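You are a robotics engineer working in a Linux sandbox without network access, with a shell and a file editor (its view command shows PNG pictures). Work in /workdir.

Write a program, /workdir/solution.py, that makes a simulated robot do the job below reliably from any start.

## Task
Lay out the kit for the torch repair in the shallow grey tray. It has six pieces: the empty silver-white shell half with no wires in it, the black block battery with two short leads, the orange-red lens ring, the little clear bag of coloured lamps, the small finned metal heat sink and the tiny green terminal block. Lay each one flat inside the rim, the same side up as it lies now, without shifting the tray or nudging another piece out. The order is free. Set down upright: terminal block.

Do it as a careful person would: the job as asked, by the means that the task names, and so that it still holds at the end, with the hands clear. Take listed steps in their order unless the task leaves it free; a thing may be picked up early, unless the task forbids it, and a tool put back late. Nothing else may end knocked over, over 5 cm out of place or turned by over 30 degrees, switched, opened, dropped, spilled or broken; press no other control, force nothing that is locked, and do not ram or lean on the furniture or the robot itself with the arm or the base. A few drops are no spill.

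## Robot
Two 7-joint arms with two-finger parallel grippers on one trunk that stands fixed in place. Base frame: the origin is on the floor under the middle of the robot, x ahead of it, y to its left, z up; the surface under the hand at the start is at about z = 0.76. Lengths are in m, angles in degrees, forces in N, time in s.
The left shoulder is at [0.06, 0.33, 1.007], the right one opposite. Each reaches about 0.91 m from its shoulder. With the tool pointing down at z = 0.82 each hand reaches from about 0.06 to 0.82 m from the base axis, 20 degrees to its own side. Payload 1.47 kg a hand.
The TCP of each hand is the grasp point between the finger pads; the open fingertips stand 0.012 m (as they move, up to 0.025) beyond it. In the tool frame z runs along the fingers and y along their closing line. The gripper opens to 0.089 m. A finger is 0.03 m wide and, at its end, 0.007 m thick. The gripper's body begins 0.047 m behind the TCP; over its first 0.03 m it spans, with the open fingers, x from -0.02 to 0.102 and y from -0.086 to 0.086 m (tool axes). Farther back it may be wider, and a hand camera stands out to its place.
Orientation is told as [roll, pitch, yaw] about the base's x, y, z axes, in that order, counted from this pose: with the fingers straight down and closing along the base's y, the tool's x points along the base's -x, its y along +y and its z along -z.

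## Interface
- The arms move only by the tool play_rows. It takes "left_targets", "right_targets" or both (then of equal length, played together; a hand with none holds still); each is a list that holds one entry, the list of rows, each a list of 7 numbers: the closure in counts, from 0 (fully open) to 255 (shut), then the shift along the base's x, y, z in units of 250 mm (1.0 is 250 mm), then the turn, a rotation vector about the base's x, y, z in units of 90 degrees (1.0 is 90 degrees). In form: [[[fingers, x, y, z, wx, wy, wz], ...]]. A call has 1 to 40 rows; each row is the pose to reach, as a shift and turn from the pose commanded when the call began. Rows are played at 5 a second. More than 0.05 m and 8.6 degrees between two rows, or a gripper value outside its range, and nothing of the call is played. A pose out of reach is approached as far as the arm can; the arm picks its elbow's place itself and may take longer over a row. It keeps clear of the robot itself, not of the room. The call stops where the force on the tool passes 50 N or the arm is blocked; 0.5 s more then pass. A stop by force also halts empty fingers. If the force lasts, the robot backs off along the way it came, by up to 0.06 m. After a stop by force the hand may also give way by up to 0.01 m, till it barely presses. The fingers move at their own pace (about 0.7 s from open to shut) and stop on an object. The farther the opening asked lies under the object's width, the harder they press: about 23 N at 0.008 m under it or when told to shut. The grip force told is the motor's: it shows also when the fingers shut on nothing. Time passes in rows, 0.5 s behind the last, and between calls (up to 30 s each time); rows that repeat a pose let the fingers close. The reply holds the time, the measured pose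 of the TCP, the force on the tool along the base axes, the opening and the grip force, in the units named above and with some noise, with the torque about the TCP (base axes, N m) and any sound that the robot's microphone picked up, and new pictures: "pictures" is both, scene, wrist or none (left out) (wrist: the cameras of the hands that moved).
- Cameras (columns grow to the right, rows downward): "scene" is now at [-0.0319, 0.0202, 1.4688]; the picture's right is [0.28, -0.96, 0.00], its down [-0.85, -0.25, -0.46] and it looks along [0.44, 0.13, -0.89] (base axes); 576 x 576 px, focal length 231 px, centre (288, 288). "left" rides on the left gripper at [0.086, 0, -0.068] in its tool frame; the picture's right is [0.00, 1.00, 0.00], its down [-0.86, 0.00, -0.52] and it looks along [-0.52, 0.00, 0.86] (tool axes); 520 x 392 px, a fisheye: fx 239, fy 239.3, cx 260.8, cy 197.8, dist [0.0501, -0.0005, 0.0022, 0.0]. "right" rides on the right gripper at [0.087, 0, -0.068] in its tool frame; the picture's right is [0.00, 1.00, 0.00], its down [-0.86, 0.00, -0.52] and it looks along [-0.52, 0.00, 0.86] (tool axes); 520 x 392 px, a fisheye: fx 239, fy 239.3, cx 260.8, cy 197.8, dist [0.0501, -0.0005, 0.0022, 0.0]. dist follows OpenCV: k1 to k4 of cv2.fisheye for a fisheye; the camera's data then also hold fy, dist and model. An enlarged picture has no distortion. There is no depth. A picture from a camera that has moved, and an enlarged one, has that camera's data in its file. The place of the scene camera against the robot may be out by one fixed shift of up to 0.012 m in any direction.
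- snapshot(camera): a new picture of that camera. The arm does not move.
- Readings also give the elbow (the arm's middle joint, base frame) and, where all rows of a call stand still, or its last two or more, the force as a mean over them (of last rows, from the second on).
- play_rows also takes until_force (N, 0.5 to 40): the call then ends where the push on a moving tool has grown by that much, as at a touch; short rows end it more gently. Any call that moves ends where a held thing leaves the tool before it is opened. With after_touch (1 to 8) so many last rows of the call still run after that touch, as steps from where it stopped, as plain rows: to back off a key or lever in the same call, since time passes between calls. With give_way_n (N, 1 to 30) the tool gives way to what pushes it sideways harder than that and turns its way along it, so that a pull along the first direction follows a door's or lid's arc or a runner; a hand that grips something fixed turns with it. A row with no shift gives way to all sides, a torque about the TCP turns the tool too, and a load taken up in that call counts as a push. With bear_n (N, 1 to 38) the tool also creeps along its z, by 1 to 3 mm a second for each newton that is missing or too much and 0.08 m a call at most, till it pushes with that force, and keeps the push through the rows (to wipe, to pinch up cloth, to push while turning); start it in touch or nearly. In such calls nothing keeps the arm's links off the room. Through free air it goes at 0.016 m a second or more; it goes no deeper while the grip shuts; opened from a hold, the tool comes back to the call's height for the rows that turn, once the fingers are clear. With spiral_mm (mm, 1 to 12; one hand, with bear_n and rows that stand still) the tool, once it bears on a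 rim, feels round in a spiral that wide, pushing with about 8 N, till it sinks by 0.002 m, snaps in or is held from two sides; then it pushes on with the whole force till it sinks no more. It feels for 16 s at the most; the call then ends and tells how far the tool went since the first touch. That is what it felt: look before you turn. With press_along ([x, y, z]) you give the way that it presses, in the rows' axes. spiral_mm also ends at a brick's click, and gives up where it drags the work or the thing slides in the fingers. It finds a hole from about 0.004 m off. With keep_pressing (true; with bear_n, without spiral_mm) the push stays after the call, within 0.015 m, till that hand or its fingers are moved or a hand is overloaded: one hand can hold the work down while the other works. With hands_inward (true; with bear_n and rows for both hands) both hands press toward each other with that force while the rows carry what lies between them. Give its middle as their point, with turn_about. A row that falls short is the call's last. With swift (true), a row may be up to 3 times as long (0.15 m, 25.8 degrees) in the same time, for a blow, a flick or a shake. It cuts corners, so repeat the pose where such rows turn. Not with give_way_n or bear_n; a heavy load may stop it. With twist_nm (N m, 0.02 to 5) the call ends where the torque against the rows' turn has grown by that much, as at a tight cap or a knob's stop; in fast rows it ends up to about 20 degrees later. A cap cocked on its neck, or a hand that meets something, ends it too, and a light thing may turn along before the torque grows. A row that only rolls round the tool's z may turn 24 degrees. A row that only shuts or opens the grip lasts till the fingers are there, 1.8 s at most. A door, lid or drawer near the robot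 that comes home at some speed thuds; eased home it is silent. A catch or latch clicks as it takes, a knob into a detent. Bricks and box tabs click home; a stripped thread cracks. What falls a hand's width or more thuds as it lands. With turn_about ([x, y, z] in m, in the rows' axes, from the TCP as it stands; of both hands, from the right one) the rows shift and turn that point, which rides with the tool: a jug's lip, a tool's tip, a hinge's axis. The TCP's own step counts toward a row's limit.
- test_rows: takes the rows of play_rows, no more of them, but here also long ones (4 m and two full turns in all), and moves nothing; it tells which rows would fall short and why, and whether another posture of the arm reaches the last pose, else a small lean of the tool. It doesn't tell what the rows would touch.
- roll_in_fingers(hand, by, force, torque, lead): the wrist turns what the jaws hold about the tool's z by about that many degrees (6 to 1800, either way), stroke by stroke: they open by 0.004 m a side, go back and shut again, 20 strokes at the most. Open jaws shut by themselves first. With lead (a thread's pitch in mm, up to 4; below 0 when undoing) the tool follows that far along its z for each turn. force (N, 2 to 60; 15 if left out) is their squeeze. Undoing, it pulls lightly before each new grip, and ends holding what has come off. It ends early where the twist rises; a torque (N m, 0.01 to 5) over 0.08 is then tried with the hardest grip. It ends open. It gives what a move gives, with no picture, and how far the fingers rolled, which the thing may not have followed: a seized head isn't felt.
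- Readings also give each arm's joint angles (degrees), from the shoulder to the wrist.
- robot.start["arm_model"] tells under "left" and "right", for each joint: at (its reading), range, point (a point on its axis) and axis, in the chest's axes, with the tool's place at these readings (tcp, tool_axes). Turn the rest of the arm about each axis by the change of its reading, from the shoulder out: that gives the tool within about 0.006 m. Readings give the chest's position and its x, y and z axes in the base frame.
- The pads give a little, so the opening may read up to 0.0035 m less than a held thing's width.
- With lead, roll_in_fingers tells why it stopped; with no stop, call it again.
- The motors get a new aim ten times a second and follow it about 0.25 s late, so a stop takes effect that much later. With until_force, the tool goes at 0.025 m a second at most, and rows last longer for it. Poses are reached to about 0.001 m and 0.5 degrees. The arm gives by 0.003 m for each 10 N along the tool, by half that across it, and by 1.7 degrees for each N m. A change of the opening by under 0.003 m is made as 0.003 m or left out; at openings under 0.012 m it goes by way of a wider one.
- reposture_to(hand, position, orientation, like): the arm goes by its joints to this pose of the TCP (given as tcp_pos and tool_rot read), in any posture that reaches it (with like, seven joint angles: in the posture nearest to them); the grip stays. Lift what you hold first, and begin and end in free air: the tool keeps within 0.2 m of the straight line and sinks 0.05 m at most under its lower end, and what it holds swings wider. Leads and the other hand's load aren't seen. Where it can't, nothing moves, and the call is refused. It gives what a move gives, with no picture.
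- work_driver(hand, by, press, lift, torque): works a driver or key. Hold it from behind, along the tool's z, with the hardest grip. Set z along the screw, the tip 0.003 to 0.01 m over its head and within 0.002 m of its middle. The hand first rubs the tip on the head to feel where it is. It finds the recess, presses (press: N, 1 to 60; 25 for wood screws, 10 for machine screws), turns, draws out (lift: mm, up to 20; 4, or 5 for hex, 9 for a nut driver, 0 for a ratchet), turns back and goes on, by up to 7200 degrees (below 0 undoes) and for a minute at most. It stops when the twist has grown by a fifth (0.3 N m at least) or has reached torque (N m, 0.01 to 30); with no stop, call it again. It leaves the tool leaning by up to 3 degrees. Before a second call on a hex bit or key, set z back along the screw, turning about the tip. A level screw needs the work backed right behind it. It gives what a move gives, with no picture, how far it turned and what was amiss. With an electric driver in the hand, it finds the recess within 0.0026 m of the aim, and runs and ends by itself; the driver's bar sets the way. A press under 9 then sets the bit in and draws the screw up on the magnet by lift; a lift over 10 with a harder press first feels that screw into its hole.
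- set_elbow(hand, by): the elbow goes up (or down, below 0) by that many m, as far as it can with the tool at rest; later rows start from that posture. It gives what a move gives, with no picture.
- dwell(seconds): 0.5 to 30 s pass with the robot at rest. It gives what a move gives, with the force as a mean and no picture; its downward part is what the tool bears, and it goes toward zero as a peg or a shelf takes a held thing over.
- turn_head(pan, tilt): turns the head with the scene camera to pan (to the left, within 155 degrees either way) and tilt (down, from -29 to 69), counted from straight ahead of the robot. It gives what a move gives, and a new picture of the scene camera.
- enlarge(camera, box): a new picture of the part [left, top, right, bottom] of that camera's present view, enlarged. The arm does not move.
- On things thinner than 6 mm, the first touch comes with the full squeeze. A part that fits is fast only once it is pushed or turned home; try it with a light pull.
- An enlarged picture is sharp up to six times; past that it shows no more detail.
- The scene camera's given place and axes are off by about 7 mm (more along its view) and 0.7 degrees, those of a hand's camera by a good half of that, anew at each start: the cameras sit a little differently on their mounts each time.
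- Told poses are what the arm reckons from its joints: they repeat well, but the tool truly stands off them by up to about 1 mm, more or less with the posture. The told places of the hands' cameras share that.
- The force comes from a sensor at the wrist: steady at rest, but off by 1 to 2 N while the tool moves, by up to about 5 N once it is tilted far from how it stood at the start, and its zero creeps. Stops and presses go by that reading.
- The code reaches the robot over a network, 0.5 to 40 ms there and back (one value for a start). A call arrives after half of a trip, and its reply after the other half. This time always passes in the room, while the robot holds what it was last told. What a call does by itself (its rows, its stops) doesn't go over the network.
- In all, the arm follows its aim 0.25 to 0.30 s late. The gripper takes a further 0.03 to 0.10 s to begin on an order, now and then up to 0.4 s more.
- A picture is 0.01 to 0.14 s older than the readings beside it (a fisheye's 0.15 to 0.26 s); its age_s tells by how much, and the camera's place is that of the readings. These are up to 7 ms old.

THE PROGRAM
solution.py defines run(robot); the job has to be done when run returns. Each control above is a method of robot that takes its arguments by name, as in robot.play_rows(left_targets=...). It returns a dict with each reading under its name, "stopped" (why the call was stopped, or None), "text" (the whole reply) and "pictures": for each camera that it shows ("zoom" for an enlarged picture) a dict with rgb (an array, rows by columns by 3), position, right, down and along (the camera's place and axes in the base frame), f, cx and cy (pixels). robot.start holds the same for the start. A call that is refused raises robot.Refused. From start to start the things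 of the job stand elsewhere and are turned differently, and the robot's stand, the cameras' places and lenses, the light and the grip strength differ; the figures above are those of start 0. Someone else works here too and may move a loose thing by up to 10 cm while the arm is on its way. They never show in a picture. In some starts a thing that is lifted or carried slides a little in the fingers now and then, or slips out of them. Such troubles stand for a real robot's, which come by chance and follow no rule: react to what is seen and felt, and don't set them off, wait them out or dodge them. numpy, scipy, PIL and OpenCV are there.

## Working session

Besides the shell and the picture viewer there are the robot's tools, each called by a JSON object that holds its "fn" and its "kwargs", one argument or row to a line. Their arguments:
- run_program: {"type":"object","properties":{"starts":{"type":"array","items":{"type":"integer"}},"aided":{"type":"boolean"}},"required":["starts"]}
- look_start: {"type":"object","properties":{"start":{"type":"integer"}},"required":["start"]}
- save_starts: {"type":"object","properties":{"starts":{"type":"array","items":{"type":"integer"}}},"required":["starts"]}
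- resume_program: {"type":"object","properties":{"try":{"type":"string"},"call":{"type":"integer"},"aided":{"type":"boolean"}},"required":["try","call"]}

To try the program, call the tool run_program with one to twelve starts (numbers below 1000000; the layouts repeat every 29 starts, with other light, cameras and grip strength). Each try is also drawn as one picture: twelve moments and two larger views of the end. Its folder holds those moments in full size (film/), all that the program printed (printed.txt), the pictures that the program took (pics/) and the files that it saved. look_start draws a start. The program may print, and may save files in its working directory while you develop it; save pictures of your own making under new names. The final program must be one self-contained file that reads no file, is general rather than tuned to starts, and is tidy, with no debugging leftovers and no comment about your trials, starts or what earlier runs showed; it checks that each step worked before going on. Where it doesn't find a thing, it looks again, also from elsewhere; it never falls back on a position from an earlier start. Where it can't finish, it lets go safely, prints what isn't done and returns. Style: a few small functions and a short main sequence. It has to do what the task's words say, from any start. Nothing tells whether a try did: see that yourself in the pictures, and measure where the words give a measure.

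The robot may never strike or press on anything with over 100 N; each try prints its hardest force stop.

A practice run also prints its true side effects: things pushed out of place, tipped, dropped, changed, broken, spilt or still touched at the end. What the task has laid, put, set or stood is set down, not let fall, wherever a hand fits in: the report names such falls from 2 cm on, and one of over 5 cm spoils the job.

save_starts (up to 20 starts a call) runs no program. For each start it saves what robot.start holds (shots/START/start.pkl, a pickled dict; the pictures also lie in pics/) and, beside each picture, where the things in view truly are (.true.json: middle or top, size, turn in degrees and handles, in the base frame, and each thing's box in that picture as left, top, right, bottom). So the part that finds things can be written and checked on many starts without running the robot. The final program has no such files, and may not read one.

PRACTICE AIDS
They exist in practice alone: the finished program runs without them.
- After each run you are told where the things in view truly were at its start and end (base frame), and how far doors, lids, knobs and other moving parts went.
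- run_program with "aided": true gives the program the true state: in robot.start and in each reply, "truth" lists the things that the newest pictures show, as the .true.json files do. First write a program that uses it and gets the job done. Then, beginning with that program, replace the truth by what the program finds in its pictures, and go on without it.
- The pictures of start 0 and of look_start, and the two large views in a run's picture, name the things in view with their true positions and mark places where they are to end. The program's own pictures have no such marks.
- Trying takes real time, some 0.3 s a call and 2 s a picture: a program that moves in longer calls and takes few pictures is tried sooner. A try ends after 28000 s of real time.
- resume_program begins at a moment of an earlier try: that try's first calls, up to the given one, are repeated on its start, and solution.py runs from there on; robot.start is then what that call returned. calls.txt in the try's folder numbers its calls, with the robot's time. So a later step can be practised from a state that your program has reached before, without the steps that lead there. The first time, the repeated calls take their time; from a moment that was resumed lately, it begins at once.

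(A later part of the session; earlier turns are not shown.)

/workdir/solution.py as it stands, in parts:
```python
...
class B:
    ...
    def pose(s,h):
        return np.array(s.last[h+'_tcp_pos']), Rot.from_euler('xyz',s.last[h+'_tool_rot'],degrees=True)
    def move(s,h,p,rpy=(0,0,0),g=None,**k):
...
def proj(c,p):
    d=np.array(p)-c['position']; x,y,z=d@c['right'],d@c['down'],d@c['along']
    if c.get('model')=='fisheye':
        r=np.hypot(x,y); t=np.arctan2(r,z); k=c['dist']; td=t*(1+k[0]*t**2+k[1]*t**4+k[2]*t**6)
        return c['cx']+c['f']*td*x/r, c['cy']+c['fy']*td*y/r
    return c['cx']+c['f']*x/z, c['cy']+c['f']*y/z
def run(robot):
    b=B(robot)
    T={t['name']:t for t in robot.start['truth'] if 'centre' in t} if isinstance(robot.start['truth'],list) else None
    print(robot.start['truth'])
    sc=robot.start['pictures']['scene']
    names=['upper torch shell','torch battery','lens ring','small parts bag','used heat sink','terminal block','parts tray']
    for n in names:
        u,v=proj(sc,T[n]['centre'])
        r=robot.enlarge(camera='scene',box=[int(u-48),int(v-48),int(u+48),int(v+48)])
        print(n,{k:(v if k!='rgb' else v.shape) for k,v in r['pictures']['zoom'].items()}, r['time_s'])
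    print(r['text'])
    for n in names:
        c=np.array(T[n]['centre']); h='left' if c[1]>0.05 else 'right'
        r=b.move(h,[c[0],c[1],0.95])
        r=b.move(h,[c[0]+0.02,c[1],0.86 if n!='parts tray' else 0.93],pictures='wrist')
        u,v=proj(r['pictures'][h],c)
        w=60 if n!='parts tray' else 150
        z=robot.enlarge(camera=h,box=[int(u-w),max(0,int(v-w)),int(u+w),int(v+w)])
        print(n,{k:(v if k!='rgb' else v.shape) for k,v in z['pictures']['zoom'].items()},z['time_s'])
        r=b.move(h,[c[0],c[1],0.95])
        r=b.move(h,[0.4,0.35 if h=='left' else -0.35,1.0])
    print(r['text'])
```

{"fn": "run_program", "kwargs": {
  "starts": [0],
  "aided": true
}}

```text
start 0: the program crashed; ended at 0 s after 1 calls; force stops 0; side effects: none; picture: runs/004_start0/film.png
truly, at the start (base frame, m): lens ring middle [0.73, 0.087, 0.765], turned -90.0 degrees; parts tray top [0.313, 0.11, 0.764], turned 149.0 degrees; upper torch shell middle [0.342, 0.412, 0.771], turned 29.0 degrees; torch battery middle [0.376, -0.217, 0.77], turned 51.0 degrees; small parts bag middle [0.246, -0.231, 0.766], turned -59.0 degrees; used heat sink middle [0.304, -0.044, 0.766], turned 59.0 degrees; terminal block middle [0.376, -0.05, 0.766], turned -5.0 degrees; parts tray middle [0.313, 0.11, 0.772], turned 149.0 degrees; block battery middle [0.505, -0.229, 0.768], turned 82.0 degrees; torch reflector middle [0.611, 0.093, 0.777], turned -58.0 degrees; red clip jaw middle [0.63, 0.171, 0.767], turned to -0.0 degrees (shut 0.0, open 14.0); stylus middle [0.52, -0.051, 0.764], turned 75.0 degrees; phone middle [0.601, 0.286, 0.764], turned -78.0 degrees; volume knob middle [0.558, 0.364, 0.771], turned to 70.0 degrees (shut 0.0, open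 270.0); circuit board middle [0.605, -0.145, 0.767], turned -84.0 degrees; bass knob middle [0.554, 0.383, 0.771], turned to -0.0 degrees (shut -135.0, open 135.0)
truly, at the end (base frame, m): lens ring middle [0.73, 0.087, 0.765], turned -90.0 degrees; parts tray top [0.313, 0.11, 0.764], turned 149.0 degrees; upper torch shell middle [0.342, 0.412, 0.771], turned 29.0 degrees; torch battery middle [0.376, -0.217, 0.77], turned 51.0 degrees; small parts bag middle [0.246, -0.231, 0.766], turned -59.0 degrees; used heat sink middle [0.304, -0.044, 0.766], turned 59.0 degrees; terminal block middle [0.376, -0.05, 0.766], turned -5.0 degrees; parts tray middle [0.313, 0.11, 0.772], turned 149.0 degrees; block battery middle [0.505, -0.229, 0.768], turned 82.0 degrees; torch reflector middle [0.611, 0.093, 0.777], turned -58.0 degrees; stylus middle [0.52, -0.051, 0.764], turned 75.0 degrees; red clip jaw middle [0.63, 0.171, 0.767], turned to -0.0 degrees (shut 0.0, open 14.0); phone middle [0.601, 0.286, 0.764], turned -78.0 degrees; volume knob middle [0.558, 0.364, 0.771], turned to 70.0 degrees (shut 0.0, open 270.0); circuit board middle [0.605, -0.145, 0.767], turned -84.0 degrees; bass knob middle [0.554, 0.383, 0.771], turned to -0.0 degrees (shut -135.0, open 135.0)
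truly, parts that move: red clip jaw turns from 0 (shut) to 14 (open) degrees: -0 at the start, -0 to -0 on the way, -0 at the end; volume knob turns from 0 (shut) to 270 (open) degrees: 70 at the start, 70 to 70 on the way, 70 at the end; bass knob turns from -135 (shut) to 135 (open) degrees: -0 at the start, -0 to -0 on the way, -0 at the end
.058, 0.041, 0.02], 'yaw': 51.0, 'tilt': 0, 'foot_top_z': [0.76, 0.78]}, {'name': 'small parts bag', 'centre': [0.246, -0.231, 0.766], 'size': [0.034, 0.052, 0.012], 'yaw': -59.0, 'tilt': 0, 'foot_top_z': [0.76, 0.772]}, {'name': 'used heat sink', 'centre': [0.304, -0.044, 0.766], 'size': [0.022, 0.02, 0.013], 'yaw': 59.0, 'tilt': 0, 'foot_top_z': [0.76, 0.773]}, {'name': 'terminal block', 'centre': [0.376, -0.05, 0.766], 'size': [0.02, 0.01, 0.013], 'yaw': -5.0, 'tilt': 0, 'foot_top_z': [0.76, 0.773]}, {'name': 'parts tray', 'centre': [0.313, 0.11, 0.772], 'size': [0.2, 0.15, 0.025], 'yaw': 149.0, 'tilt': 0, 'foot_top_z': [0.76, 0.785]}, {'name': 'block battery', 'centre': [0.505, -0.229, 0.768], 'size': [0.048, 0.026, 0.017], 'yaw': 82.0, 'tilt': 0, 'foot_top_z': [0.76, 0.777]}, {'name': 'torch reflector', 'centre': [0.611, 0.093, 0.777], 'size': [0.046, 0.045, 0.023], 'yaw': -58.0, 'tilt': 69, 'foot_top_z': [0.752, 0.802]}, {'name': 'red clip jaw', 'centre': [0.63, 0.171, 0.767], 'handles': [[0.631, 0.177, 0.77]], 'moves': 'turns', 'axis': [-0.96, 0.27, 0.0], 'pivot': [0.627, 0.161, 0.767], 'now': -0.0, 'shut_open': [0.0, 14.0]}, {'name': 'stylus', 'centre': [0.52, -0.051, 0.764], 'size': [0.111, 0.008, 0.007], 'yaw': 75.0, 'tilt': 0, 'foot_top_z': [0.76, 0.767]}, {'name': 'phone', 'centre': [0.601, 0.286, 0.764], 'size': [0.077, 0.153, 0.009], 'yaw': -78.0, 'tilt': 0, 'foot_top_z': [0.76, 0.769]}, {'name': 'volume knob', 'centre':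 [0.558, 0.364, 0.771], 'handles': [[0.557, 0.364, 0.771]], 'moves': 'turns', 'axis': [0.98, 0.22, 0.0], 'pivot': [0.564, 0.366, 0.771], 'now': 70.0, 'shut_open': [0.0, 270.0]}, {'name': 'circuit board', 'centre': [0.605, -0.145, 0.767], 'size': [0.08, 0.055, 0.014], 'yaw': -84.0, 'tilt': 0, 'foot_top_z': [0.76, 0.774]}, {'name': 'bass knob', 'centre': [0.554, 0.383, 0.771], 'handles': [[0.553, 0.383, 0.771]], 'moves': 'turns', 'axis': [0.98, 0.22, 0.0], 'pivot': [0.56, 0.385, 0.771], 'now': -0.0, 'shut_open': [-135.0, 135.0]}]
Traceback (most recent call last):
  File "solution.py", line 34, in run
    print(n,{k:(v if k!='rgb' else v.shape) for k,v in r['pictures']['zoom'].items()}, r['time_s'])
                                                                                       ~^^^^^^^^^^
KeyError: 'time_s'
```

```bash
cd /workdir; sed -i "s/, r\['time_s'\])/)/; s/,z\['time_s'\])/)/; /print(robot.start\['truth'\])/d" solution.py; grep -n time_s solution.py
```

```text
17:        print(h,p,rpy,'->',s.last[h+'_tcp_pos'],s.last[h+'_tool_rot'],s.last['stopped'],s.last[h+'_joint angles'],s.last['time_s'])
```

{"fn": "run_program", "kwargs": {
  "starts": [0],
  "aided": true
}}

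```text
start 0: the program ran to its end; ended at 51 s after 42 calls; force stops 0; side effects: none; picture: runs/005_start0/film.png
truly, at the start (base frame, m): lens ring middle [0.73, 0.087, 0.765], turned -90.0 degrees; parts tray top [0.313, 0.11, 0.764], turned 149.0 degrees; upper torch shell middle [0.342, 0.412, 0.771], turned 29.0 degrees; torch battery middle [0.376, -0.217, 0.77], turned 51.0 degrees; small parts bag middle [0.246, -0.231, 0.766], turned -59.0 degrees; used heat sink middle [0.304, -0.044, 0.766], turned 59.0 degrees; terminal block middle [0.376, -0.05, 0.766], turned -5.0 degrees; parts tray middle [0.313, 0.11, 0.772], turned 149.0 degrees; block battery middle [0.505, -0.229, 0.768], turned 82.0 degrees; torch reflector middle [0.611, 0.093, 0.777], turned -58.0 degrees; red clip jaw middle [0.63, 0.171, 0.767], turned to -0.0 degrees (shut 0.0, open 14.0); stylus middle [0.52, -0.051, 0.764], turned 75.0 degrees; phone middle [0.601, 0.286, 0.764], turned -78.0 degrees; volume knob middle [0.558, 0.364, 0.771], turned to 70.0 degrees (shut 0.0, open 270.0); circuit board middle [0.605, -0.145, 0.767], turned -84.0 degrees; bass knob middle [0.554, 0.383, 0.771], turned to -0.0 degrees (shut -135.0, open 135.0)
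truly, at the end (base frame, m): lens ring middle [0.73, 0.087, 0.765], turned -90.0 degrees; parts tray top [0.313, 0.11, 0.764], turned 149.0 degrees; upper torch shell middle [0.342, 0.412, 0.771], turned 29.0 degrees; torch battery middle [0.376, -0.217, 0.77], turned 51.0 degrees; small parts bag middle [0.246, -0.231, 0.766], turned -59.0 degrees; used heat sink middle [0.304, -0.044, 0.766], turned 59.0 degrees; terminal block middle [0.376, -0.05, 0.766], turned -5.0 degrees; glass fuse middle [0.506, -0.31, 0.763], turned -75.0 degrees; bass knob middle [0.554, 0.383, 0.771], turned to -0.0 degrees (shut -135.0, open 135.0); volume knob middle [0.558, 0.364, 0.771], turned to 70.0 degrees (shut 0.0, open 270.0); treble knob middle [0.549, 0.402, 0.771], turned to 50.0 degrees (shut -135.0, open 135.0); block battery middle [0.505, -0.229, 0.768], turned 82.0 degrees; red probe middle [0.562, -0.266, 0.765], turned 90.0 degrees; red probe lead middle [0.557, -0.448, 0.766]; amplifier middle [0.607, 0.395, 0.77], turned 102.0 degrees; phone middle [0.601, 0.286, 0.764], turned -78.0 degrees
truly, parts that move: red clip jaw turns from 0 (shut) to 14 (open) degrees: -0 at the start, -0 to -0 on the way, -0 at the end; volume knob turns from 0 (shut) to 270 (open) degrees: 70 at the start, 70 to 70 on the way, 70 at the end; bass knob turns from -135 (shut) to 135 (open) degrees: -0 at the start, -0 to -0 on the way, -0 at the end; treble knob turns from -135 (shut) to 135 (open) degrees: 50 at the start, 50 to 50 on the way, 50 at the end; pocket torch switch slides from 0 (shut) to 6 (open) mm: -0 at the start, -0 to -0 on the way, -0 at the end; small black clip jaw turns from 0 (shut) to 14 (open) degrees: -0 at the start, -0 to -0 on the way, -0 at the end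; torch slide switch slides from 0 (shut) to 4 (open) mm: 0 at the start, 0 to 0 on the way, 0 at the end; phone power button slides from 0 (shut) to 0 (open) mm: -0 at the start, -0 to -0 on the way, -0 at the end
[0.3771, -0.05, 0.9496] [-0.4, 0.0, 0.0] None [86.7, -10.5, -43.2, 128.1, -8.6, 60.1, -131.6] 39.4
right [np.float64(0.396), np.float64(-0.05), 0.86] (0, 0, 0) -> [0.3961, -0.0506, 0.8604] [-0.2, -0.1, 0.0] None [85.0, 3.8, -45.4, 132.8, 3.6, 44.7, -142.9] 40.5
terminal block {'position': array([ 0.3095, -0.0513,  0.9285]), 'right': array([ 0.    ,  1.    , -0.0029]), 'down': array([0.8555, 0.0014, 0.5178]), 'along': array([ 0.5178, -0.0024, -0.8555]), 'f': 968.1, 'cx': 249.8, 'cy': 426.0, 'age_s': 0.198, 'rgb': (520, 520, 3)}
right [np.float64(0.376), np.float64(-0.05), 0.95] (0, 0, 0) -> [0.3759, -0.0491, 0.9491] [0.2, -0.1, -0.1] None [88.8, -11.2, -45.1, 128.5, -9.1, 59.6, -131.0] 42.5
right [0.4, -0.35, 1.0] (0, 0, 0) -> [0.3995, -0.3501, 1.0005] [0.4, -0.1, -0.1] None [61.7, -46.6, -49.6, 134.5, -33.6, 81.4, -151.5] 44.7
left [np.float64(0.313), np.float64(0.11), 0.95] (0, 0, 0) -> [0.3129, 0.1097, 0.9503] [0.1, 0.1, 0.0] None [33.3, -25.5, 7.1, 144.0, 3.4, 61.5, -141.9] 46.8
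left [np.float64(0.333), np.float64(0.11), 0.93] (0, 0, 0) -> [0.3327, 0.1113, 0.9301] [0.1, 0.2, 0.0] None [32.4, -20.8, 6.0, 143.9, 2.6, 57.1, -143.4] 47.6
parts tray {'position': array([0.246 , 0.1104, 0.9974]), 'right': array([-6.e-04,  1.e+00,  2.e-03]), 'down': array([ 8.582e-01, -5.000e-04,  5.134e-01]), 'along': array([ 0.5134,  0.002 , -0.8582]), 'f': 283.4, 'cx': 264.1, 'cy': 369.1, 'age_s': 0.169, 'rgb': (520, 520, 3)}
left [np.float64(0.313), np.float64(0.11), 0.95] (0, 0, 0) -> [0.313, 0.1097, 0.9503] [-0.1, -0.3, -0.1] None [33.5, -25.8, 7.0, 144.4, 3.3, 61.0, -141.9] 48.4
left [0.4, 0.35, 1.0] (0, 0, 0) -> [0.4, 0.349, 0.9999] [0.1, -0.1, 0.3] None [18.9, -28.2, -18.6, 136.6, -9.3, 70.5, -174.3] 51.1
time_s: 51.1
left_tcp_pos: [0.4, 0.349, 0.9999]
left_tool_rot: [0.1, -0.1, 0.3]
left_contact_force: [0.1, 0.1, 0.0]
left_torque: [-0.01, 0.02, 0.0]
left_width: 0.0888
left_grip_force: 0.1
left_joint angles: [18.9, -28.2, -18.6, 136.6, -9.3, 70.5, -174.3]
left_elbow: [-0.024, 0.376, 1.2891]
right_tcp_pos: [0.3998, -0.3497, 1.0002]
right_tool_rot: [0.3, -0.1, -0.1]
right_contact_force: [-0.2, 0.0, -0.1]
right_torque: [0.0, -0.04, 0.01]
right_width: 0.0888
right_grip_force: 0.1
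right_joint angles: [61.8, -46.4, -49.6, 134.5, -33.7, 81.3, -151.5]
right_elbow: [0.006, -0.5151, 1.2341]
left joints allow a turn about the tool's z of: [70.0, -360.0]
chest position: [0.0, -0.0, 1.007]
chest axes: [[1.0, 0.0, 0.0], [0.0, 1.0, 0.0], [0.0, 0.0, 1.0]]
head pan, tilt: [16.1, 62.6]
```

```bash
cd /workdir; ls runs/005_start0 runs/005_start0/pics; head -30 runs/005_start0/printed.txt; cat runs/005_start0/calls.txt | head -20; python3 -c "
import cv2,numpy as np,glob
fs=sorted(glob.glob('runs/005_start0/pics/*zoom*.png'))
print(fs)
ims=[cv2.resize(cv2.imread(f),(480,480),interpolation=cv2.INTER_AREA) for f in fs]
ims+= [ims[0]*0]*(16-len(ims))
cv2.imwrite('v/a.png',np.vstack([np.hstack(ims[:4]),np.hstack(ims[4:7]+[ims[-1]])]))
cv2.imwrite('v/b.png',np.vstack([np.hstack(ims[7:11]),np.hstack(ims[11:15])]))
"
```

```text
runs/005_start0:
calls.txt
film
film.png
pics
printed.txt
solution.py

runs/005_start0/pics:
000_left.json
000_left.png
000_right.json
000_right.png
000_scene.json
000_scene.png
001_zoom.json
001_zoom.png
002_zoom.json
002_zoom.png
003_zoom.json
003_zoom.png
004_zoom.json
004_zoom.png
005_zoom.json
005_zoom.png
006_zoom.json
006_zoom.png
007_zoom.json
007_zoom.png
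009_left.json
009_left.png
010_zoom.json
010_zoom.png
015_right.json
015_right.png
016_zoom.json
016_zoom.png
021_left.json
021_left.png
023_zoom.json
023_zoom.png
028_right.json
028_right.png
029_zoom.json
029_zoom.png
034_right.json
034_right.png
035_zoom.json
035_zoom.png
040_right.json
040_right.png
041_zoom.json
041_zoom.png
046_left.json
046_left.png
048_zoom.json
048_zoom.png
upper torch shell {'position': array([-0.0319,  0.0202,  1.4688]), 'right': array([ 0.277 , -0.9609,  0.    ]), 'down': array([-0.8527, -0.2458, -0.4609]), 'along': array([ 0.4429,  0.1277, -0.8874]), 'f': 1386.6, 'cx': 744.0, 'cy': 444.0, 'age_s': 0.044, 'rgb': (576, 576, 3)}
torch battery {'position': array([-0.0319,  0.0202,  1.4688]), 'right': array([ 0.277 , -0.9609,  0.    ]), 'down': array([-0.8527, -0.2459, -0.4609]), 'along': array([ 0.4429,  0.1277, -0.8874]), 'f': 1386.6, 'cx': -324.0, 'cy': 234.0, 'age_s': 0.03, 'rgb': (576, 576, 3)}
lens ring {'position': array([-0.0319,  0.0202,  1.4688]), 'right': array([ 0.2771, -0.9609,  0.    ]), 'down': array([-0.8527, -0.2459, -0.4609]), 'along': array([ 0.4429,  0.1277, -0.8874]), 'f': 1386.6, 'cx': 84.0, 'cy': 780.0, 'age_s': 0.05, 'rgb': (576, 576, 3)}
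small parts bag {'position': array([-0.0319,  0.0202,  1.4688]), 'right': array([ 0.2771, -0.9609,  0.    ]), 'down': array([-0.8527, -0.2459, -0.4609]), 'along': array([ 0.4429,  0.1277, -0.8874]), 'f': 1386.6, 'cx': -324.0, 'cy': 0.0, 'age_s': 0.037, 'rgb': (576, 576, 3)}
used heat sink {'position': array([-0.0319,  0.0202,  1.4688]), 'right': array([ 0.2771, -0.9608,  0.    ]), 'down': array([-0.8527, -0.2459, -0.4609]), 'along': array([ 0.4429,  0.1277, -0.8874]), 'f': 1386.6, 'cx': 12.0, 'cy': 192.0, 'age_s': 0.023, 'rgb': (576, 576, 3)}
terminal block {'position': array([-0.0319,  0.0202,  1.4688]), 'right': array([ 0.2771, -0.9608,  0.    ]), 'down': array([-0.8527, -0.2459, -0.4609]), 'along': array([ 0.4429,  0.1277, -0.8874]), 'f': 1386.6, 'cx': -24.0, 'cy': 300.0, 'age_s': 0.043, 'rgb': (576, 576, 3)}
parts tray {'position': array([-0.0319,  0.0202,  1.4688]), 'right': array([ 0.2771, -0.9608,  0.    ]), 'down': array([-0.8527, -0.2459, -0.4609]), 'along': array([ 0.4429,  0.1277, -0.8874]), 'f': 1386.6, 'cx': 276.0, 'cy': 282.0, 'age_s': 0.04, 'rgb': (576, 576, 3)}
6.00 times; it has an f, cx and cy of its own
left [np.float64(0.342), np.float64(0.412), 0.95] (0, 0, 0) -> [0.3425, 0.4119, 0.95] [0.1, 0.0, -0.1] None [29.5, -45.2, -38.8, 149.3, -28.1, 71.2, -170.3] 3.0
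left [np.float64(0.36200000000000004), np.float64(0.412), 0.86] (0, 0, 0) -> [0.3613, 0.412, 0.8602] [0.0, 0.2, -0.2] None [37.4, -34.2, -54.0, 155.1, -35.1, 52.4, -168.2] 4.1
upper torch shell {'position': array([0.2745, 0.4118, 0.928 ]), 'right': array([0.0029, 1.    , 0.0016]), 'down': array([ 0.8573, -0.0033,  0.5148]), 'along': array([ 5.148e-01, -2.000e-04, -8.573e-01]), 'f': 972.8, 'cx': 259.1, 'cy': 404.2, 'age_s': 0.162, 'rgb': (520, 520, 3)}
left [np.float64(0.342), np.float64(0.412), 0.95] (0, 0, 0) -> [0.3426, 0.4117, 0.9503] [0.1, -0.1, 0.3] None [32.5, -47.0, -40.9, 149.1, -30.3, 72.4, -167.8] 5.3
left [0.4, 0.35, 1.0] (0, 0, 0) -> [0.3996, 0.351, 0.9991] [0.0, -0.1, 0.0] None [42.7, -34.9, -37.8, 136.0, -21.4, 73.9, -163.6] 7.3
right [np.float64(0.376), np.float64(-0.217), 0.95] (0, 0, 0) -> [0.3758, -0.2165, 0.9505] [0.0, -0.1, 0.0] None [70.8, -36.6, -44.7, 142.8, -27.0, 67.5, -136.6] 8.7
right [np.float64(0.396), np.float64(-0.217), 0.86] (0, 0, 0) -> [0.3962, -0.2169, 0.8597] [-0.1, 0.2, 0.0] None [77.9, -23.3, -59.6, 148.0, -27.5, 47.9, -140.3] 9.8
torch battery {'position': array([ 0.3098, -0.2178,  0.9284]), 'right': array([-3.0e-04,  1.0e+00, -1.3e-03]), 'down': array([0.8577, 0.001 , 0.5143]), 'along': array([ 0.5143, -0.001 , -0.8577]), 'f': 970.9, 'cx': 254.6, 'cy': 412.9, 'age_s': 0.186, 'rgb': (520, 520, 3)}
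right [np.float64(0.376), np.float64(-0.217), 0.95] (0, 0, 0) -> [0.3758, -0.2182, 0.9502] [0.1, -0.2, 0.0] None [70.6, -37.0, -44.7, 143.0, -27.3, 67.4, -136.6] 11.0
right [0.4, -0.35, 1.0] (0, 0, 0) -> [0.4001, -0.3495, 0.9996] [0.0, 0.0, 0.0] None [61.4, -45.7, -49.4, 134.5, -33.3, 81.0, -151.9] 12.6
left [np.float64(0.73), np.float64(0.087), 0.95] (0, 0, 0) -> [0.7163, 0.098, 0.9506] [0.0, -0.1, 0.1] None [24.3, 64.6, -26.6, 21.2, 24.0, 96.1, -164.9] 15.6
left [np.float64(0.75), np.float64(0.087), 0.86] (0, 0, 0) -> [0.7256, 0.0945, 0.9212] [-0.2, -0.4, 0.0] None [21.7, 63.1, -8.8, 27.6, 7.9, 89.1, -162.4] 16.7
lens ring {'position': array([0.6382, 0.0942, 0.9875]), 'right': array([-2.0e-04,  1.0e+00, -2.3e-03]), 'down': array([0.8523, 0.0013, 0.5229]), 'along': array([ 0.5229, -0.0018, -0.8523]), 'f': 965.2, 'cx': 290.4, 'cy': 430.5, 'age_s': 0.167, 'rgb': (520, 520, 3)}
left [np.float64(0.73), np.float64(0.087), 0.95] (0, 0, 0) -> [0.7252, 0.0932, 0.9247] [-0.2, -0.6, 0.1] None [21.7, 63.8, -8.8, 25.8, 7.8, 90.1, -162.1] 18.3
left [0.4, 0.35, 1.0] (0, 0, 0) -> [0.3994, 0.3498, 0.9991] [-0.3, 0.0, -0.2] None [18.1, -28.1, -18.4, 136.8, -8.7, 70.3, -175.5] 21.3
right [np.float64(0.246), np.float64(-0.231), 0.95] (0, 0, 0) -> [0.2462, -0.2307, 0.9497] [-0.1, -0.1, 0.0] None [58.6, -62.0, -24.0, 160.9, -21.5, 79.7, -129.1] 23.2
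right [np.float64(0.266), np.float64(-0.231), 0.86] (0, 0, 0) -> [0.2658, -0.2316, 0.8604] [0.0, 0.1, 0.0] None [56.7, -51.2, -35.4, 170.0, -31.5, 59.7, -130.1] 24.5
small parts bag {'position': array([ 0.1796, -0.2325,  0.9291]), 'right': array([-4.e-04,  1.e+00,  5.e-04]), 'down': array([0.857 , 0.    , 0.5153]), 'along': array([ 5.153e-01,  6.000e-04, -8.570e-01]), 'f': 968.1, 'cx': 254.3, 'cy': 425.8, 'age_s': 0.192, 'rgb': (520, 520, 3)}
right [np.float64(0.246), np.float64(-0.231), 0.95] (0, 0, 0) -> [0.2457, -0.2311, 0.9505] [0.0, -0.2, 0.0] None [58.8, -62.4, -24.0, 160.9, -21.6, 79.9, -128.9] 25.7
right [0.4, -0.35, 1.0] (0, 0, 0) -> [0.4003, -0.3498, 0.9993] [0.2, 0.4, 0.1] None [61.0, -45.0, -49.4, 134.2, -32.6, 80.8, -152.6] 27.5
right [np.float64(0.304), np.float64(-0.044), 0.95] (0, 0, 0) -> [0.305, -0.0441, 0.9501] [-0.1, -0.2, -0.1] None [83.3, -19.8, -31.3, 136.8, -11.9, 60.8, -120.6] 30.7
right [np.float64(0.324), np.float64(-0.044), 0.86] (0, 0, 0) -> [0.3231, -0.0427, 0.8598] [-0.1, -0.2, -0.1] None [83.4, -7.1, -35.8, 142.6, -6.3, 43.3, -127.5] 32.7
1 0.0 s enlarge
2 0.1 s enlarge
3 0.1 s enlarge
4 0.1 s enlarge
5 0.1 s enlarge
6 0.1 s enlarge
7 0.2 s enlarge
8 3.0 s play_rows
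9 4.1 s play_rows
10 4.1 s enlarge
11 5.3 s play_rows
12 7.3 s play_rows
13 8.7 s play_rows
14 9.8 s play_rows
15 9.8 s enlarge
16 11.0 s play_rows
17 12.6 s play_rows
18 15.6 s play_rows
19 16.7 s play_rows
20 16.7 s enlarge
['runs/005_start0/pics/001_zoom.png', 'runs/005_start0/pics/002_zoom.png', 'runs/005_start0/pics/003_zoom.png', 'runs/005_start0/pics/004_zoom.png', 'runs/005_start0/pics/005_zoom.png', 'runs/005_start0/pics/006_zoom.png', 'runs/005_start0/pics/007_zoom.png', 'runs/005_start0/pics/010_zoom.png', 'runs/005_start0/pics/016_zoom.png', 'runs/005_start0/pics/023_zoom.png', 'runs/005_start0/pics/029_zoom.png', 'runs/005_start0/pics/035_zoom.png', 'runs/005_start0/pics/041_zoom.png', 'runs/005_start0/pics/048_zoom.png']
```

View /workdir/v/a.png

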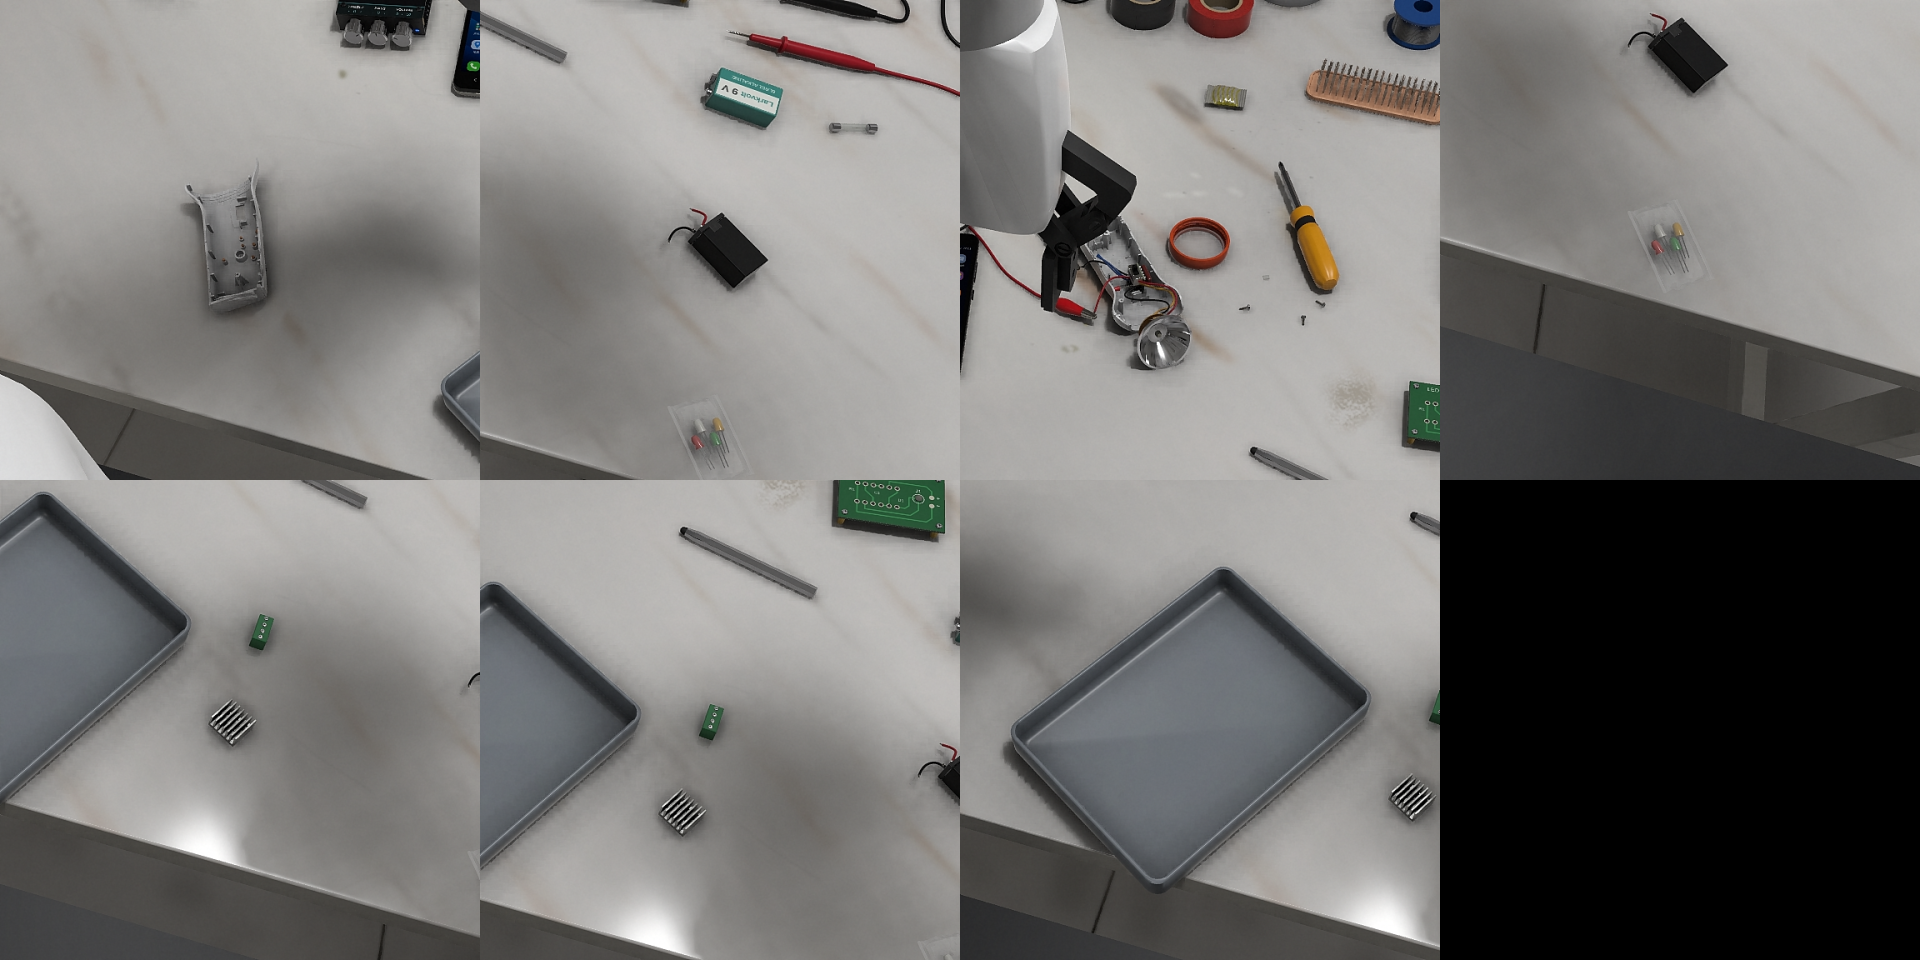

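View /workdir/v/b.png

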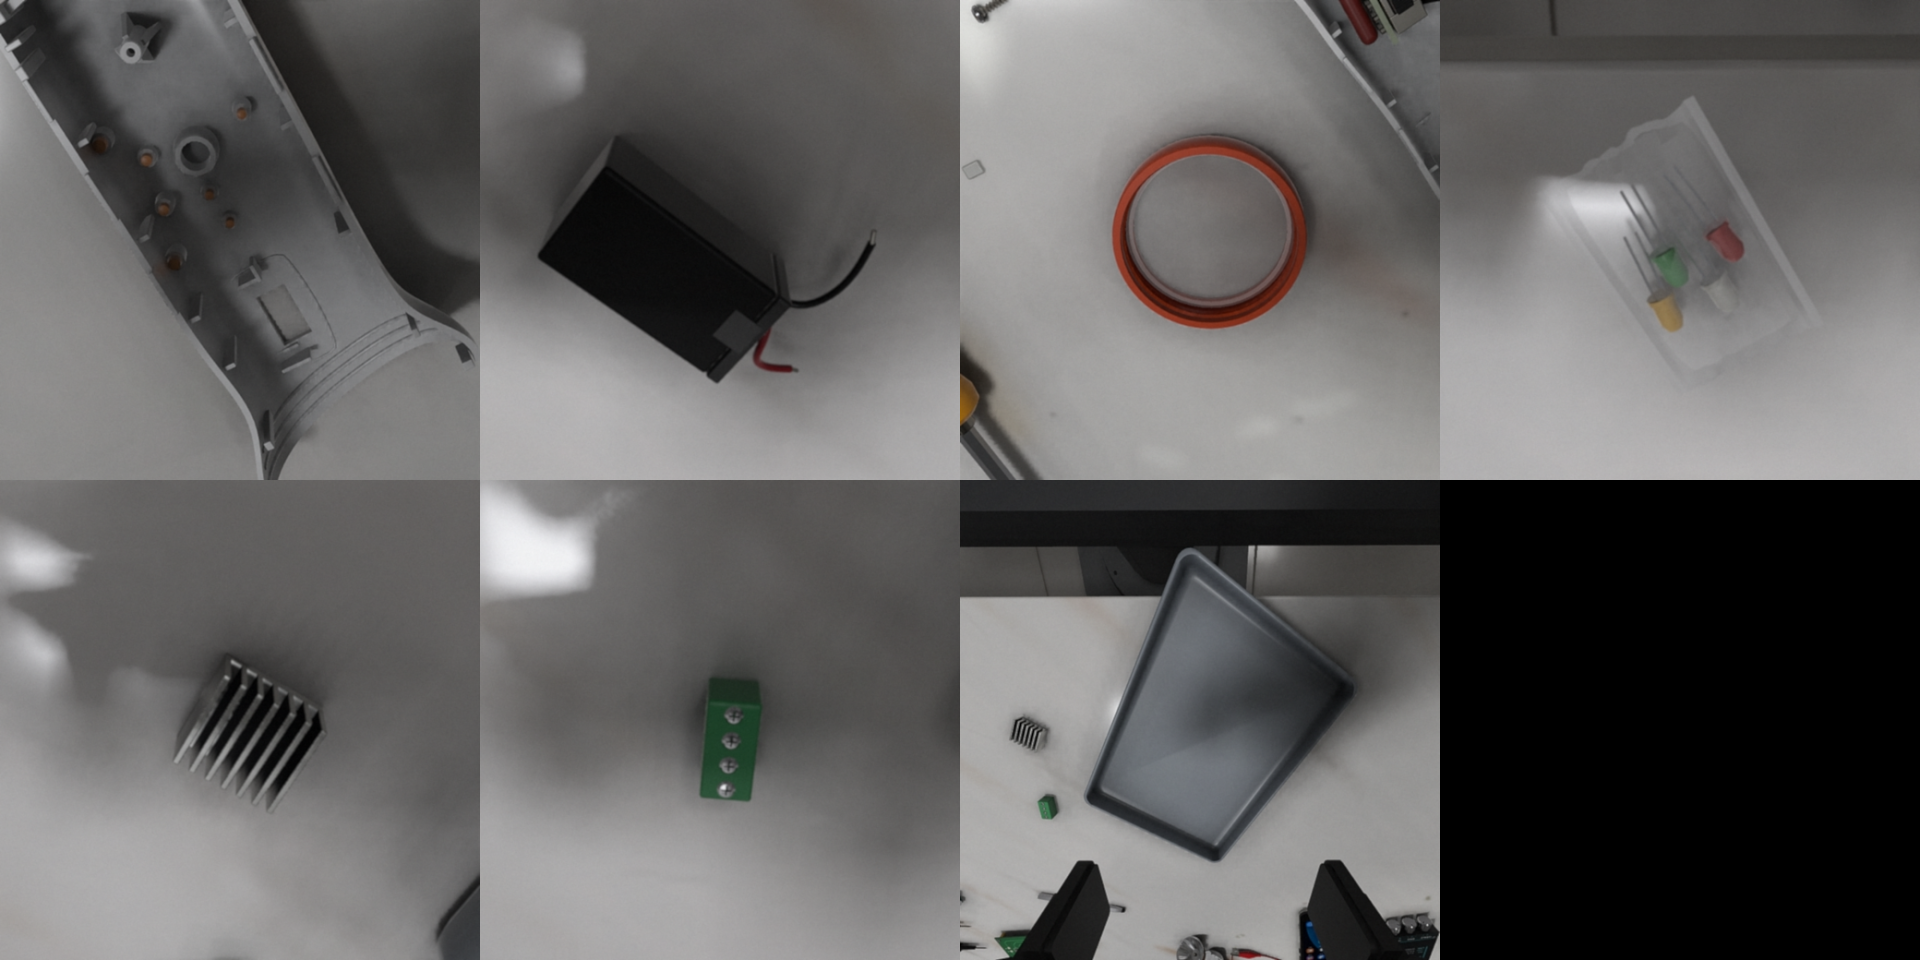

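```bash
cd /workdir; python3 - <<'E'
s=open('solution.py').read()
open('base_explore.txt','w').write(s[:s.index('def run')])
E
cat base_explore.txt > solution.py; cat >> solution.py <<'E'
def rows_to(b,h,p,rpy):
    p0,r0=b.pose(h)
    d=np.array(p)-p0; w=(Rot.from_euler('xyz',rpy,degrees=True)*r0.inv()).as_rotvec(degrees=True)
    return [[0.,*map(float,d/0.25),*map(float,w/90)]]
def run(robot):
    b=B(robot)
    for h,p,rpy in [('left',[0.73,0.087,0.78],(0,0,0)),('left',[0.78,0.037,0.78],(0,0,0)),('left',[0.3,0.3,0.78],(0,0,90)),('left',[0.3,0.3,0.78],(0,0,-90)),('right',[0.23,-0.3,0.78],(0,0,0)),('right',[0.23,-0.3,0.78],(0,0,90)),('right',[0.23,-0.3,0.78],(0,0,-90))]:
        r=robot.test_rows(**{h+'_targets':[rows_to(b,h,p,rpy)]})
        print(h,p,rpy,r)
    b.move('right',[0.4,-0.35,1.0])
    b.move('left',[0.45,0.27,0.85])
    for g in [0,40,80,110,140,170,200,220,240,255]:
        r=b.move('left',[0.45,0.27,0.80],g=g)
        r=b.move('left',[0.45,0.27,0.80],g=g,pictures='wrist')
        rows=[[g,0,0,-0.002*(i+1)/0.25,0,0,0] for i in range(18)]
        r=b.last=robot.play_rows(left_targets=[rows],until_force=3)
        print('TOUCH',g,r['left_width'],r['left_tcp_pos'],r['left_contact_force'],r['stopped'])
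    print(r['text'])
    b.move('left',[0.45,0.27,0.85])
    b.move('left',[0.45,0.05,0.90],(0,0,-90),g=0)
    b.move('right',[0.45,-0.35,0.93],(0,0,0),g=0)
    robot.turn_head(pan=0,tilt=50)
    for yaw in (0,-90):
      for g in (0,140,230):
        b.move('left',[0.45,0.05,0.95],(0,-60,yaw*0) if yaw==0 else (0,0,-90),g=g)
        r=b.move('left',[0.45,0.05,0.95],(0,-60,yaw*0) if yaw==0 else (0,0,-90),g=g,pictures='scene')
        u,v=proj(r['pictures']['scene'],r['left_tcp_pos'])
        robot.enlarge(camera='scene',box=[int(u-48),int(v-48),int(u+48),int(v+48)])
E
```

```text
(no output)
```

{"fn": "run_program", "kwargs": {
  "starts": [0]
}}

```text
start 0: the program ran to its end; ended at 73 s after 61 calls; force stops 0; side effects: none; picture: runs/006_start0/film.png
truly, at the start (base frame, m): lens ring middle [0.73, 0.087, 0.765], turned -90.0 degrees; parts tray top [0.313, 0.11, 0.764], turned 149.0 degrees; upper torch shell middle [0.342, 0.412, 0.771], turned 29.0 degrees; torch battery middle [0.376, -0.217, 0.77], turned 51.0 degrees; small parts bag middle [0.246, -0.231, 0.766], turned -59.0 degrees; used heat sink middle [0.304, -0.044, 0.766], turned 59.0 degrees; terminal block middle [0.376, -0.05, 0.766], turned -5.0 degrees; parts tray middle [0.313, 0.11, 0.772], turned 149.0 degrees; block battery middle [0.505, -0.229, 0.768], turned 82.0 degrees; torch reflector middle [0.611, 0.093, 0.777], turned -58.0 degrees; red clip jaw middle [0.63, 0.171, 0.767], turned to -0.0 degrees (shut 0.0, open 14.0); stylus middle [0.52, -0.051, 0.764], turned 75.0 degrees; phone middle [0.601, 0.286, 0.764], turned -78.0 degrees; volume knob middle [0.558, 0.364, 0.771], turned to 70.0 degrees (shut 0.0, open 270.0); circuit board middle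 [0.605, -0.145, 0.767], turned -84.0 degrees; bass knob middle [0.554, 0.383, 0.771], turned to -0.0 degrees (shut -135.0, open 135.0)
truly, at the end (base frame, m): lens ring middle [0.73, 0.087, 0.765], turned -90.0 degrees; parts tray top [0.313, 0.11, 0.764], turned 149.0 degrees; upper torch shell middle [0.342, 0.412, 0.771], turned 29.0 degrees; torch battery middle [0.376, -0.217, 0.77], turned 51.0 degrees; small parts bag middle [0.246, -0.231, 0.766], turned -59.0 degrees; used heat sink middle [0.304, -0.044, 0.766], turned 59.0 degrees; terminal block middle [0.376, -0.05, 0.766], turned -5.0 degrees; glass fuse middle [0.506, -0.31, 0.763], turned -75.0 degrees; block battery middle [0.505, -0.229, 0.768], turned 82.0 degrees; red probe middle [0.562, -0.266, 0.765], turned 90.0 degrees; red probe lead middle [0.557, -0.448, 0.766]; stylus middle [0.52, -0.051, 0.764], turned 75.0 degrees; parts tray middle [0.313, 0.11, 0.772], turned 149.0 degrees; torch reflector middle [0.611, 0.093, 0.777], turned -58.0 degrees; black probe middle [0.612, -0.266, 0.766], turned 90.0 degrees; black probe lead middle [0.643, -0.366, 0.766]
truly, parts that move: red clip jaw turns from 0 (shut) to 14 (open) degrees: -0 at the start, -0 to -0 on the way, -0 at the end; volume knob turns from 0 (shut) to 270 (open) degrees: 70 at the start, 70 to 70 on the way, 70 at the end; bass knob turns from -135 (shut) to 135 (open) degrees: -0 at the start, -0 to -0 on the way, -0 at the end; treble knob turns from -135 (shut) to 135 (open) degrees: 50 at the start, 50 to 50 on the way, 50 at the end; small black clip jaw turns from 0 (shut) to 14 (open) degrees: -0 at the start, -0 to -0 on the way, -0 at the end
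.2339]
left joints allow a turn about the tool's z of: [0.0, -360.0]
chest position: [0.0, -0.0, 1.007]
chest axes: [[1.0, 0.0, 0.0], [0.0, 1.0, 0.0], [0.0, 0.0, 1.0]]
head pan, tilt: [16.1, 62.6]
stopped in row 10 (left hand): the force on the tool changed by as much as was asked; the commanded pose now lies on the row's line, as far along as the tool got
left [0.45, 0.27, 0.85] (0, 0, 0) -> [0.4502, 0.2694, 0.8504] [0.0, -0.3, -0.2] None [28.3, -4.0, -19.5, 142.4, -2.1, 41.1, -169.8] 50.9
left [0.45, 0.05, 0.9] (0, 0, -90) -> [0.4501, 0.0749, 0.8933] [0.0, 0.0, -79.4] None [148.5, -100.2, -64.0, 117.3, -87.4, 117.6, -175.3] 53.8
right [0.45, -0.35, 0.93] (0, 0, 0) -> [0.4497, -0.3507, 0.9298] [-0.1, 0.2, 0.0] None [71.8, -35.7, -66.7, 134.3, -35.7, 66.5, -154.0] 54.9
left [0.45, 0.05, 0.95] (0, -60, 0) -> [0.4499, 0.05, 0.9495] [0.1, -60.0, -0.1] None [142.9, -84.8, -74.5, 151.4, -132.4, 113.2, -79.2] 59.3
left [0.45, 0.05, 0.95] (0, -60, 0) -> [0.4502, 0.0502, 0.9501] [0.0, -60.0, -0.1] None [142.8, -84.8, -74.4, 151.4, -132.3, 113.2, -79.3] 60.1
left [0.45, 0.05, 0.95] (0, -60, 0) -> [0.4502, 0.0502, 0.9501] [0.0, -60.0, -0.1] None [142.8, -84.8, -74.4, 151.4, -132.3, 113.2, -79.3] 61.4
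left [0.45, 0.05, 0.95] (0, -60, 0) -> [0.4502, 0.0502, 0.9501] [0.0, -60.0, -0.1] None [142.8, -84.8, -74.4, 151.4, -132.3, 113.2, -79.3] 62.2
left [0.45, 0.05, 0.95] (0, -60, 0) -> [0.4502, 0.0502, 0.9501] [0.0, -60.0, -0.1] None [142.8, -84.8, -74.4, 151.4, -132.3, 113.2, -79.3] 63.6
left [0.45, 0.05, 0.95] (0, -60, 0) -> [0.449, 0.0492, 0.9503] [0.0, -60.0, 0.4] None [143.6, -84.5, -74.4, 151.1, -131.9, 113.9, -78.6] 64.3
left [0.45, 0.05, 0.95] (0, 0, -90) -> [0.45, 0.0506, 0.9487] [4.1, -5.0, -81.7] None [155.5, -102.1, -54.2, 116.2, -91.0, 122.8, -175.4] 67.7
left [0.45, 0.05, 0.95] (0, 0, -90) -> [0.45, 0.0506, 0.9487] [4.3, -4.9, -81.6] None [155.5, -102.0, -54.3, 116.3, -91.1, 122.8, -175.3] 68.5
left [0.45, 0.05, 0.95] (0, 0, -90) -> [0.45, 0.0506, 0.9488] [4.3, -4.9, -81.6] None [155.5, -102.0, -54.3, 116.3, -91.1, 122.8, -175.3] 69.9
left [0.45, 0.05, 0.95] (0, 0, -90) -> [0.45, 0.0506, 0.9487] [4.3, -4.9, -81.6] None [155.5, -102.0, -54.3, 116.3, -91.1, 122.8, -175.3] 70.7
left [0.45, 0.05, 0.95] (0, 0, -90) -> [0.45, 0.0506, 0.9487] [4.3, -4.9, -81.6] None [155.5, -102.0, -54.3, 116.3, -91.1, 122.8, -175.3] 72.0
left [0.45, 0.05, 0.95] (0, 0, -90) -> [0.4499, 0.0506, 0.9487] [4.3, -4.9, -81.6] None [155.5, -102.0, -54.3, 116.3, -91.1, 122.8, -175.3] 72.8
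```

```bash
cd /workdir; head -8 runs/006_start0/printed.txt; grep TOUCH runs/006_start0/printed.txt; python3 -c "
import cv2,numpy as np,glob
fs=sorted(glob.glob('runs/006_start0/pics/*zoom*.png'))
ims=[cv2.imread(f) for f in fs]
cv2.imwrite('v/a.png',np.vstack([np.hstack(ims[:3]),np.hstack(ims[3:6])]))
fs=sorted(glob.glob('runs/006_start0/pics/*left*.png'))[1:]
ims=[cv2.imread(f) for f in fs]
cv2.imwrite('v/b.png',np.vstack([np.hstack(ims[:3]),np.hstack(ims[3:6]),np.hstack(ims[7:10])]))
"
```

```text
left [0.73, 0.087, 0.78] (0, 0, 0) {'stopped': None, 'text': 'every row is in reach', 'every row is in reach': '', 'pictures': {}}
left [0.78, 0.037, 0.78] (0, 0, 0) {'stopped': None, 'text': 'left hand would fall short: row 1 (row 1: the arm is stretched; short by 0.062 m and 0.0 degrees; no clear posture reaches the last pose from here; it does with the tool turned by [0.0, -30.0, 0.0] degrees about the base axes)', 'left hand would fall short': 'row 1 (row 1: the arm is stretched; short by 0.062 m and 0.0 degrees; no clear posture reaches the last pose from here; it does with the tool turned by [0.0, -30.0, 0.0] degrees about the base axes)', 'pictures': {}}
left [0.3, 0.3, 0.78] (0, 0, 90) {'stopped': None, 'text': 'every row is in reach', 'every row is in reach': '', 'pictures': {}}
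left [0.3, 0.3, 0.78] (0, 0, -90) {'stopped': None, 'text': 'left hand would fall short: row 1 (row 1: joint 2, 7 at its end (1 is at the shoulder); short by 0.07 m and 22.0 degrees; another posture of the arm reaches the last pose)', 'left hand would fall short': 'row 1 (row 1: joint 2, 7 at its end (1 is at the shoulder); short by 0.07 m and 22.0 degrees; another posture of the arm reaches the last pose)', 'pictures': {}}
right [0.23, -0.3, 0.78] (0, 0, 0) {'stopped': None, 'text': 'right hand would fall short: row 1 (row 1: joint 4 at its end (1 is at the shoulder); short by 0.011 m and 0.0 degrees; no clear posture reaches the last pose from here; it does with the tool turned by [-15.0, 0.0, 0.0] degrees about the base axes)', 'right hand would fall short': 'row 1 (row 1: joint 4 at its end (1 is at the shoulder); short by 0.011 m and 0.0 degrees; no clear posture reaches the last pose from here; it does with the tool turned by [-15.0, 0.0, 0.0] degrees about the base axes)', 'pictures': {}}
right [0.23, -0.3, 0.78] (0, 0, 90) {'stopped': None, 'text': 'right hand would fall short: row 1 (row 1: joint 2, 7 at its end (1 is at the shoulder); short by 0.078 m and 18.0 degrees; another posture of the arm reaches the last pose)', 'right hand would fall short': 'row 1 (row 1: joint 2, 7 at its end (1 is at the shoulder); short by 0.078 m and 18.0 degrees; another posture of the arm reaches the last pose)', 'pictures': {}}
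right [0.23, -0.3, 0.78] (0, 0, -90) {'stopped': None, 'text': 'every row is in reach', 'every row is in reach': '', 'pictures': {}}
right [0.4, -0.35, 1.0] (0, 0, 0) -> [0.3996, -0.3505, 1.0003] [0.0, 0.0, 0.0] None [61.9, -46.4, -49.6, 134.3, -33.8, 81.5, -151.5] 2.0
TOUCH 0 0.0888 [0.4495, 0.2698, 0.7725] [0.3, 0.1, 0.1] stopped in row 16 (left hand): the force on the tool changed by as much as was asked; the commanded pose now lies on the row's line, as far along as the tool got
TOUCH 40 0.0748 [0.4497, 0.2697, 0.7774] [0.2, -0.2, 0.5] stopped in row 13 (left hand): the force on the tool changed by as much as was asked; the commanded pose now lies on the row's line, as far along as the tool got
TOUCH 80 0.0608 [0.4499, 0.2704, 0.7813] [0.0, -0.3, 0.9] stopped in row 11 (left hand): the force on the tool changed by as much as was asked; the commanded pose now lies on the row's line, as far along as the tool got
TOUCH 110 0.0508 [0.4501, 0.2694, 0.7831] [-0.2, 0.0, 0.5] stopped in row 10 (left hand): the force on the tool changed by as much as was asked; the commanded pose now lies on the row's line, as far along as the tool got
TOUCH 140 0.0396 [0.4506, 0.27, 0.7846] [0.2, -0.3, 0.2] stopped in row 10 (left hand): the force on the tool changed by as much as was asked; the commanded pose now lies on the row's line, as far along as the tool got
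TOUCH 170 0.0296 [0.4502, 0.2698, 0.7852] [0.0, -0.2, 0.6] stopped in row 10 (left hand): the force on the tool changed by as much as was asked; the commanded pose now lies on the row's line, as far along as the tool got
TOUCH 200 0.0196 [0.4505, 0.2701, 0.7855] [0.1, 0.2, 0.4] stopped in row 9 (left hand): the force on the tool changed by as much as was asked; the commanded pose now lies on the row's line, as far along as the tool got
TOUCH 220 0.0124 [0.4504, 0.2691, 0.7856] [-0.2, 0.2, 0.4] stopped in row 9 (left hand): the force on the tool changed by as much as was asked; the commanded pose now lies on the row's line, as far along as the tool got
TOUCH 240 0.0052 [0.4501, 0.2697, 0.7853] [-0.1, 0.2, 0.3] stopped in row 9 (left hand): the force on the tool changed by as much as was asked; the commanded pose now lies on the row's line, as far along as the tool got
TOUCH 255 0.0 [0.4495, 0.2704, 0.7846] [0.1, 0.2, 0.4] stopped in row 10 (left hand): the force on the tool changed by as much as was asked; the commanded pose now lies on the row's line, as far along as the tool got
```

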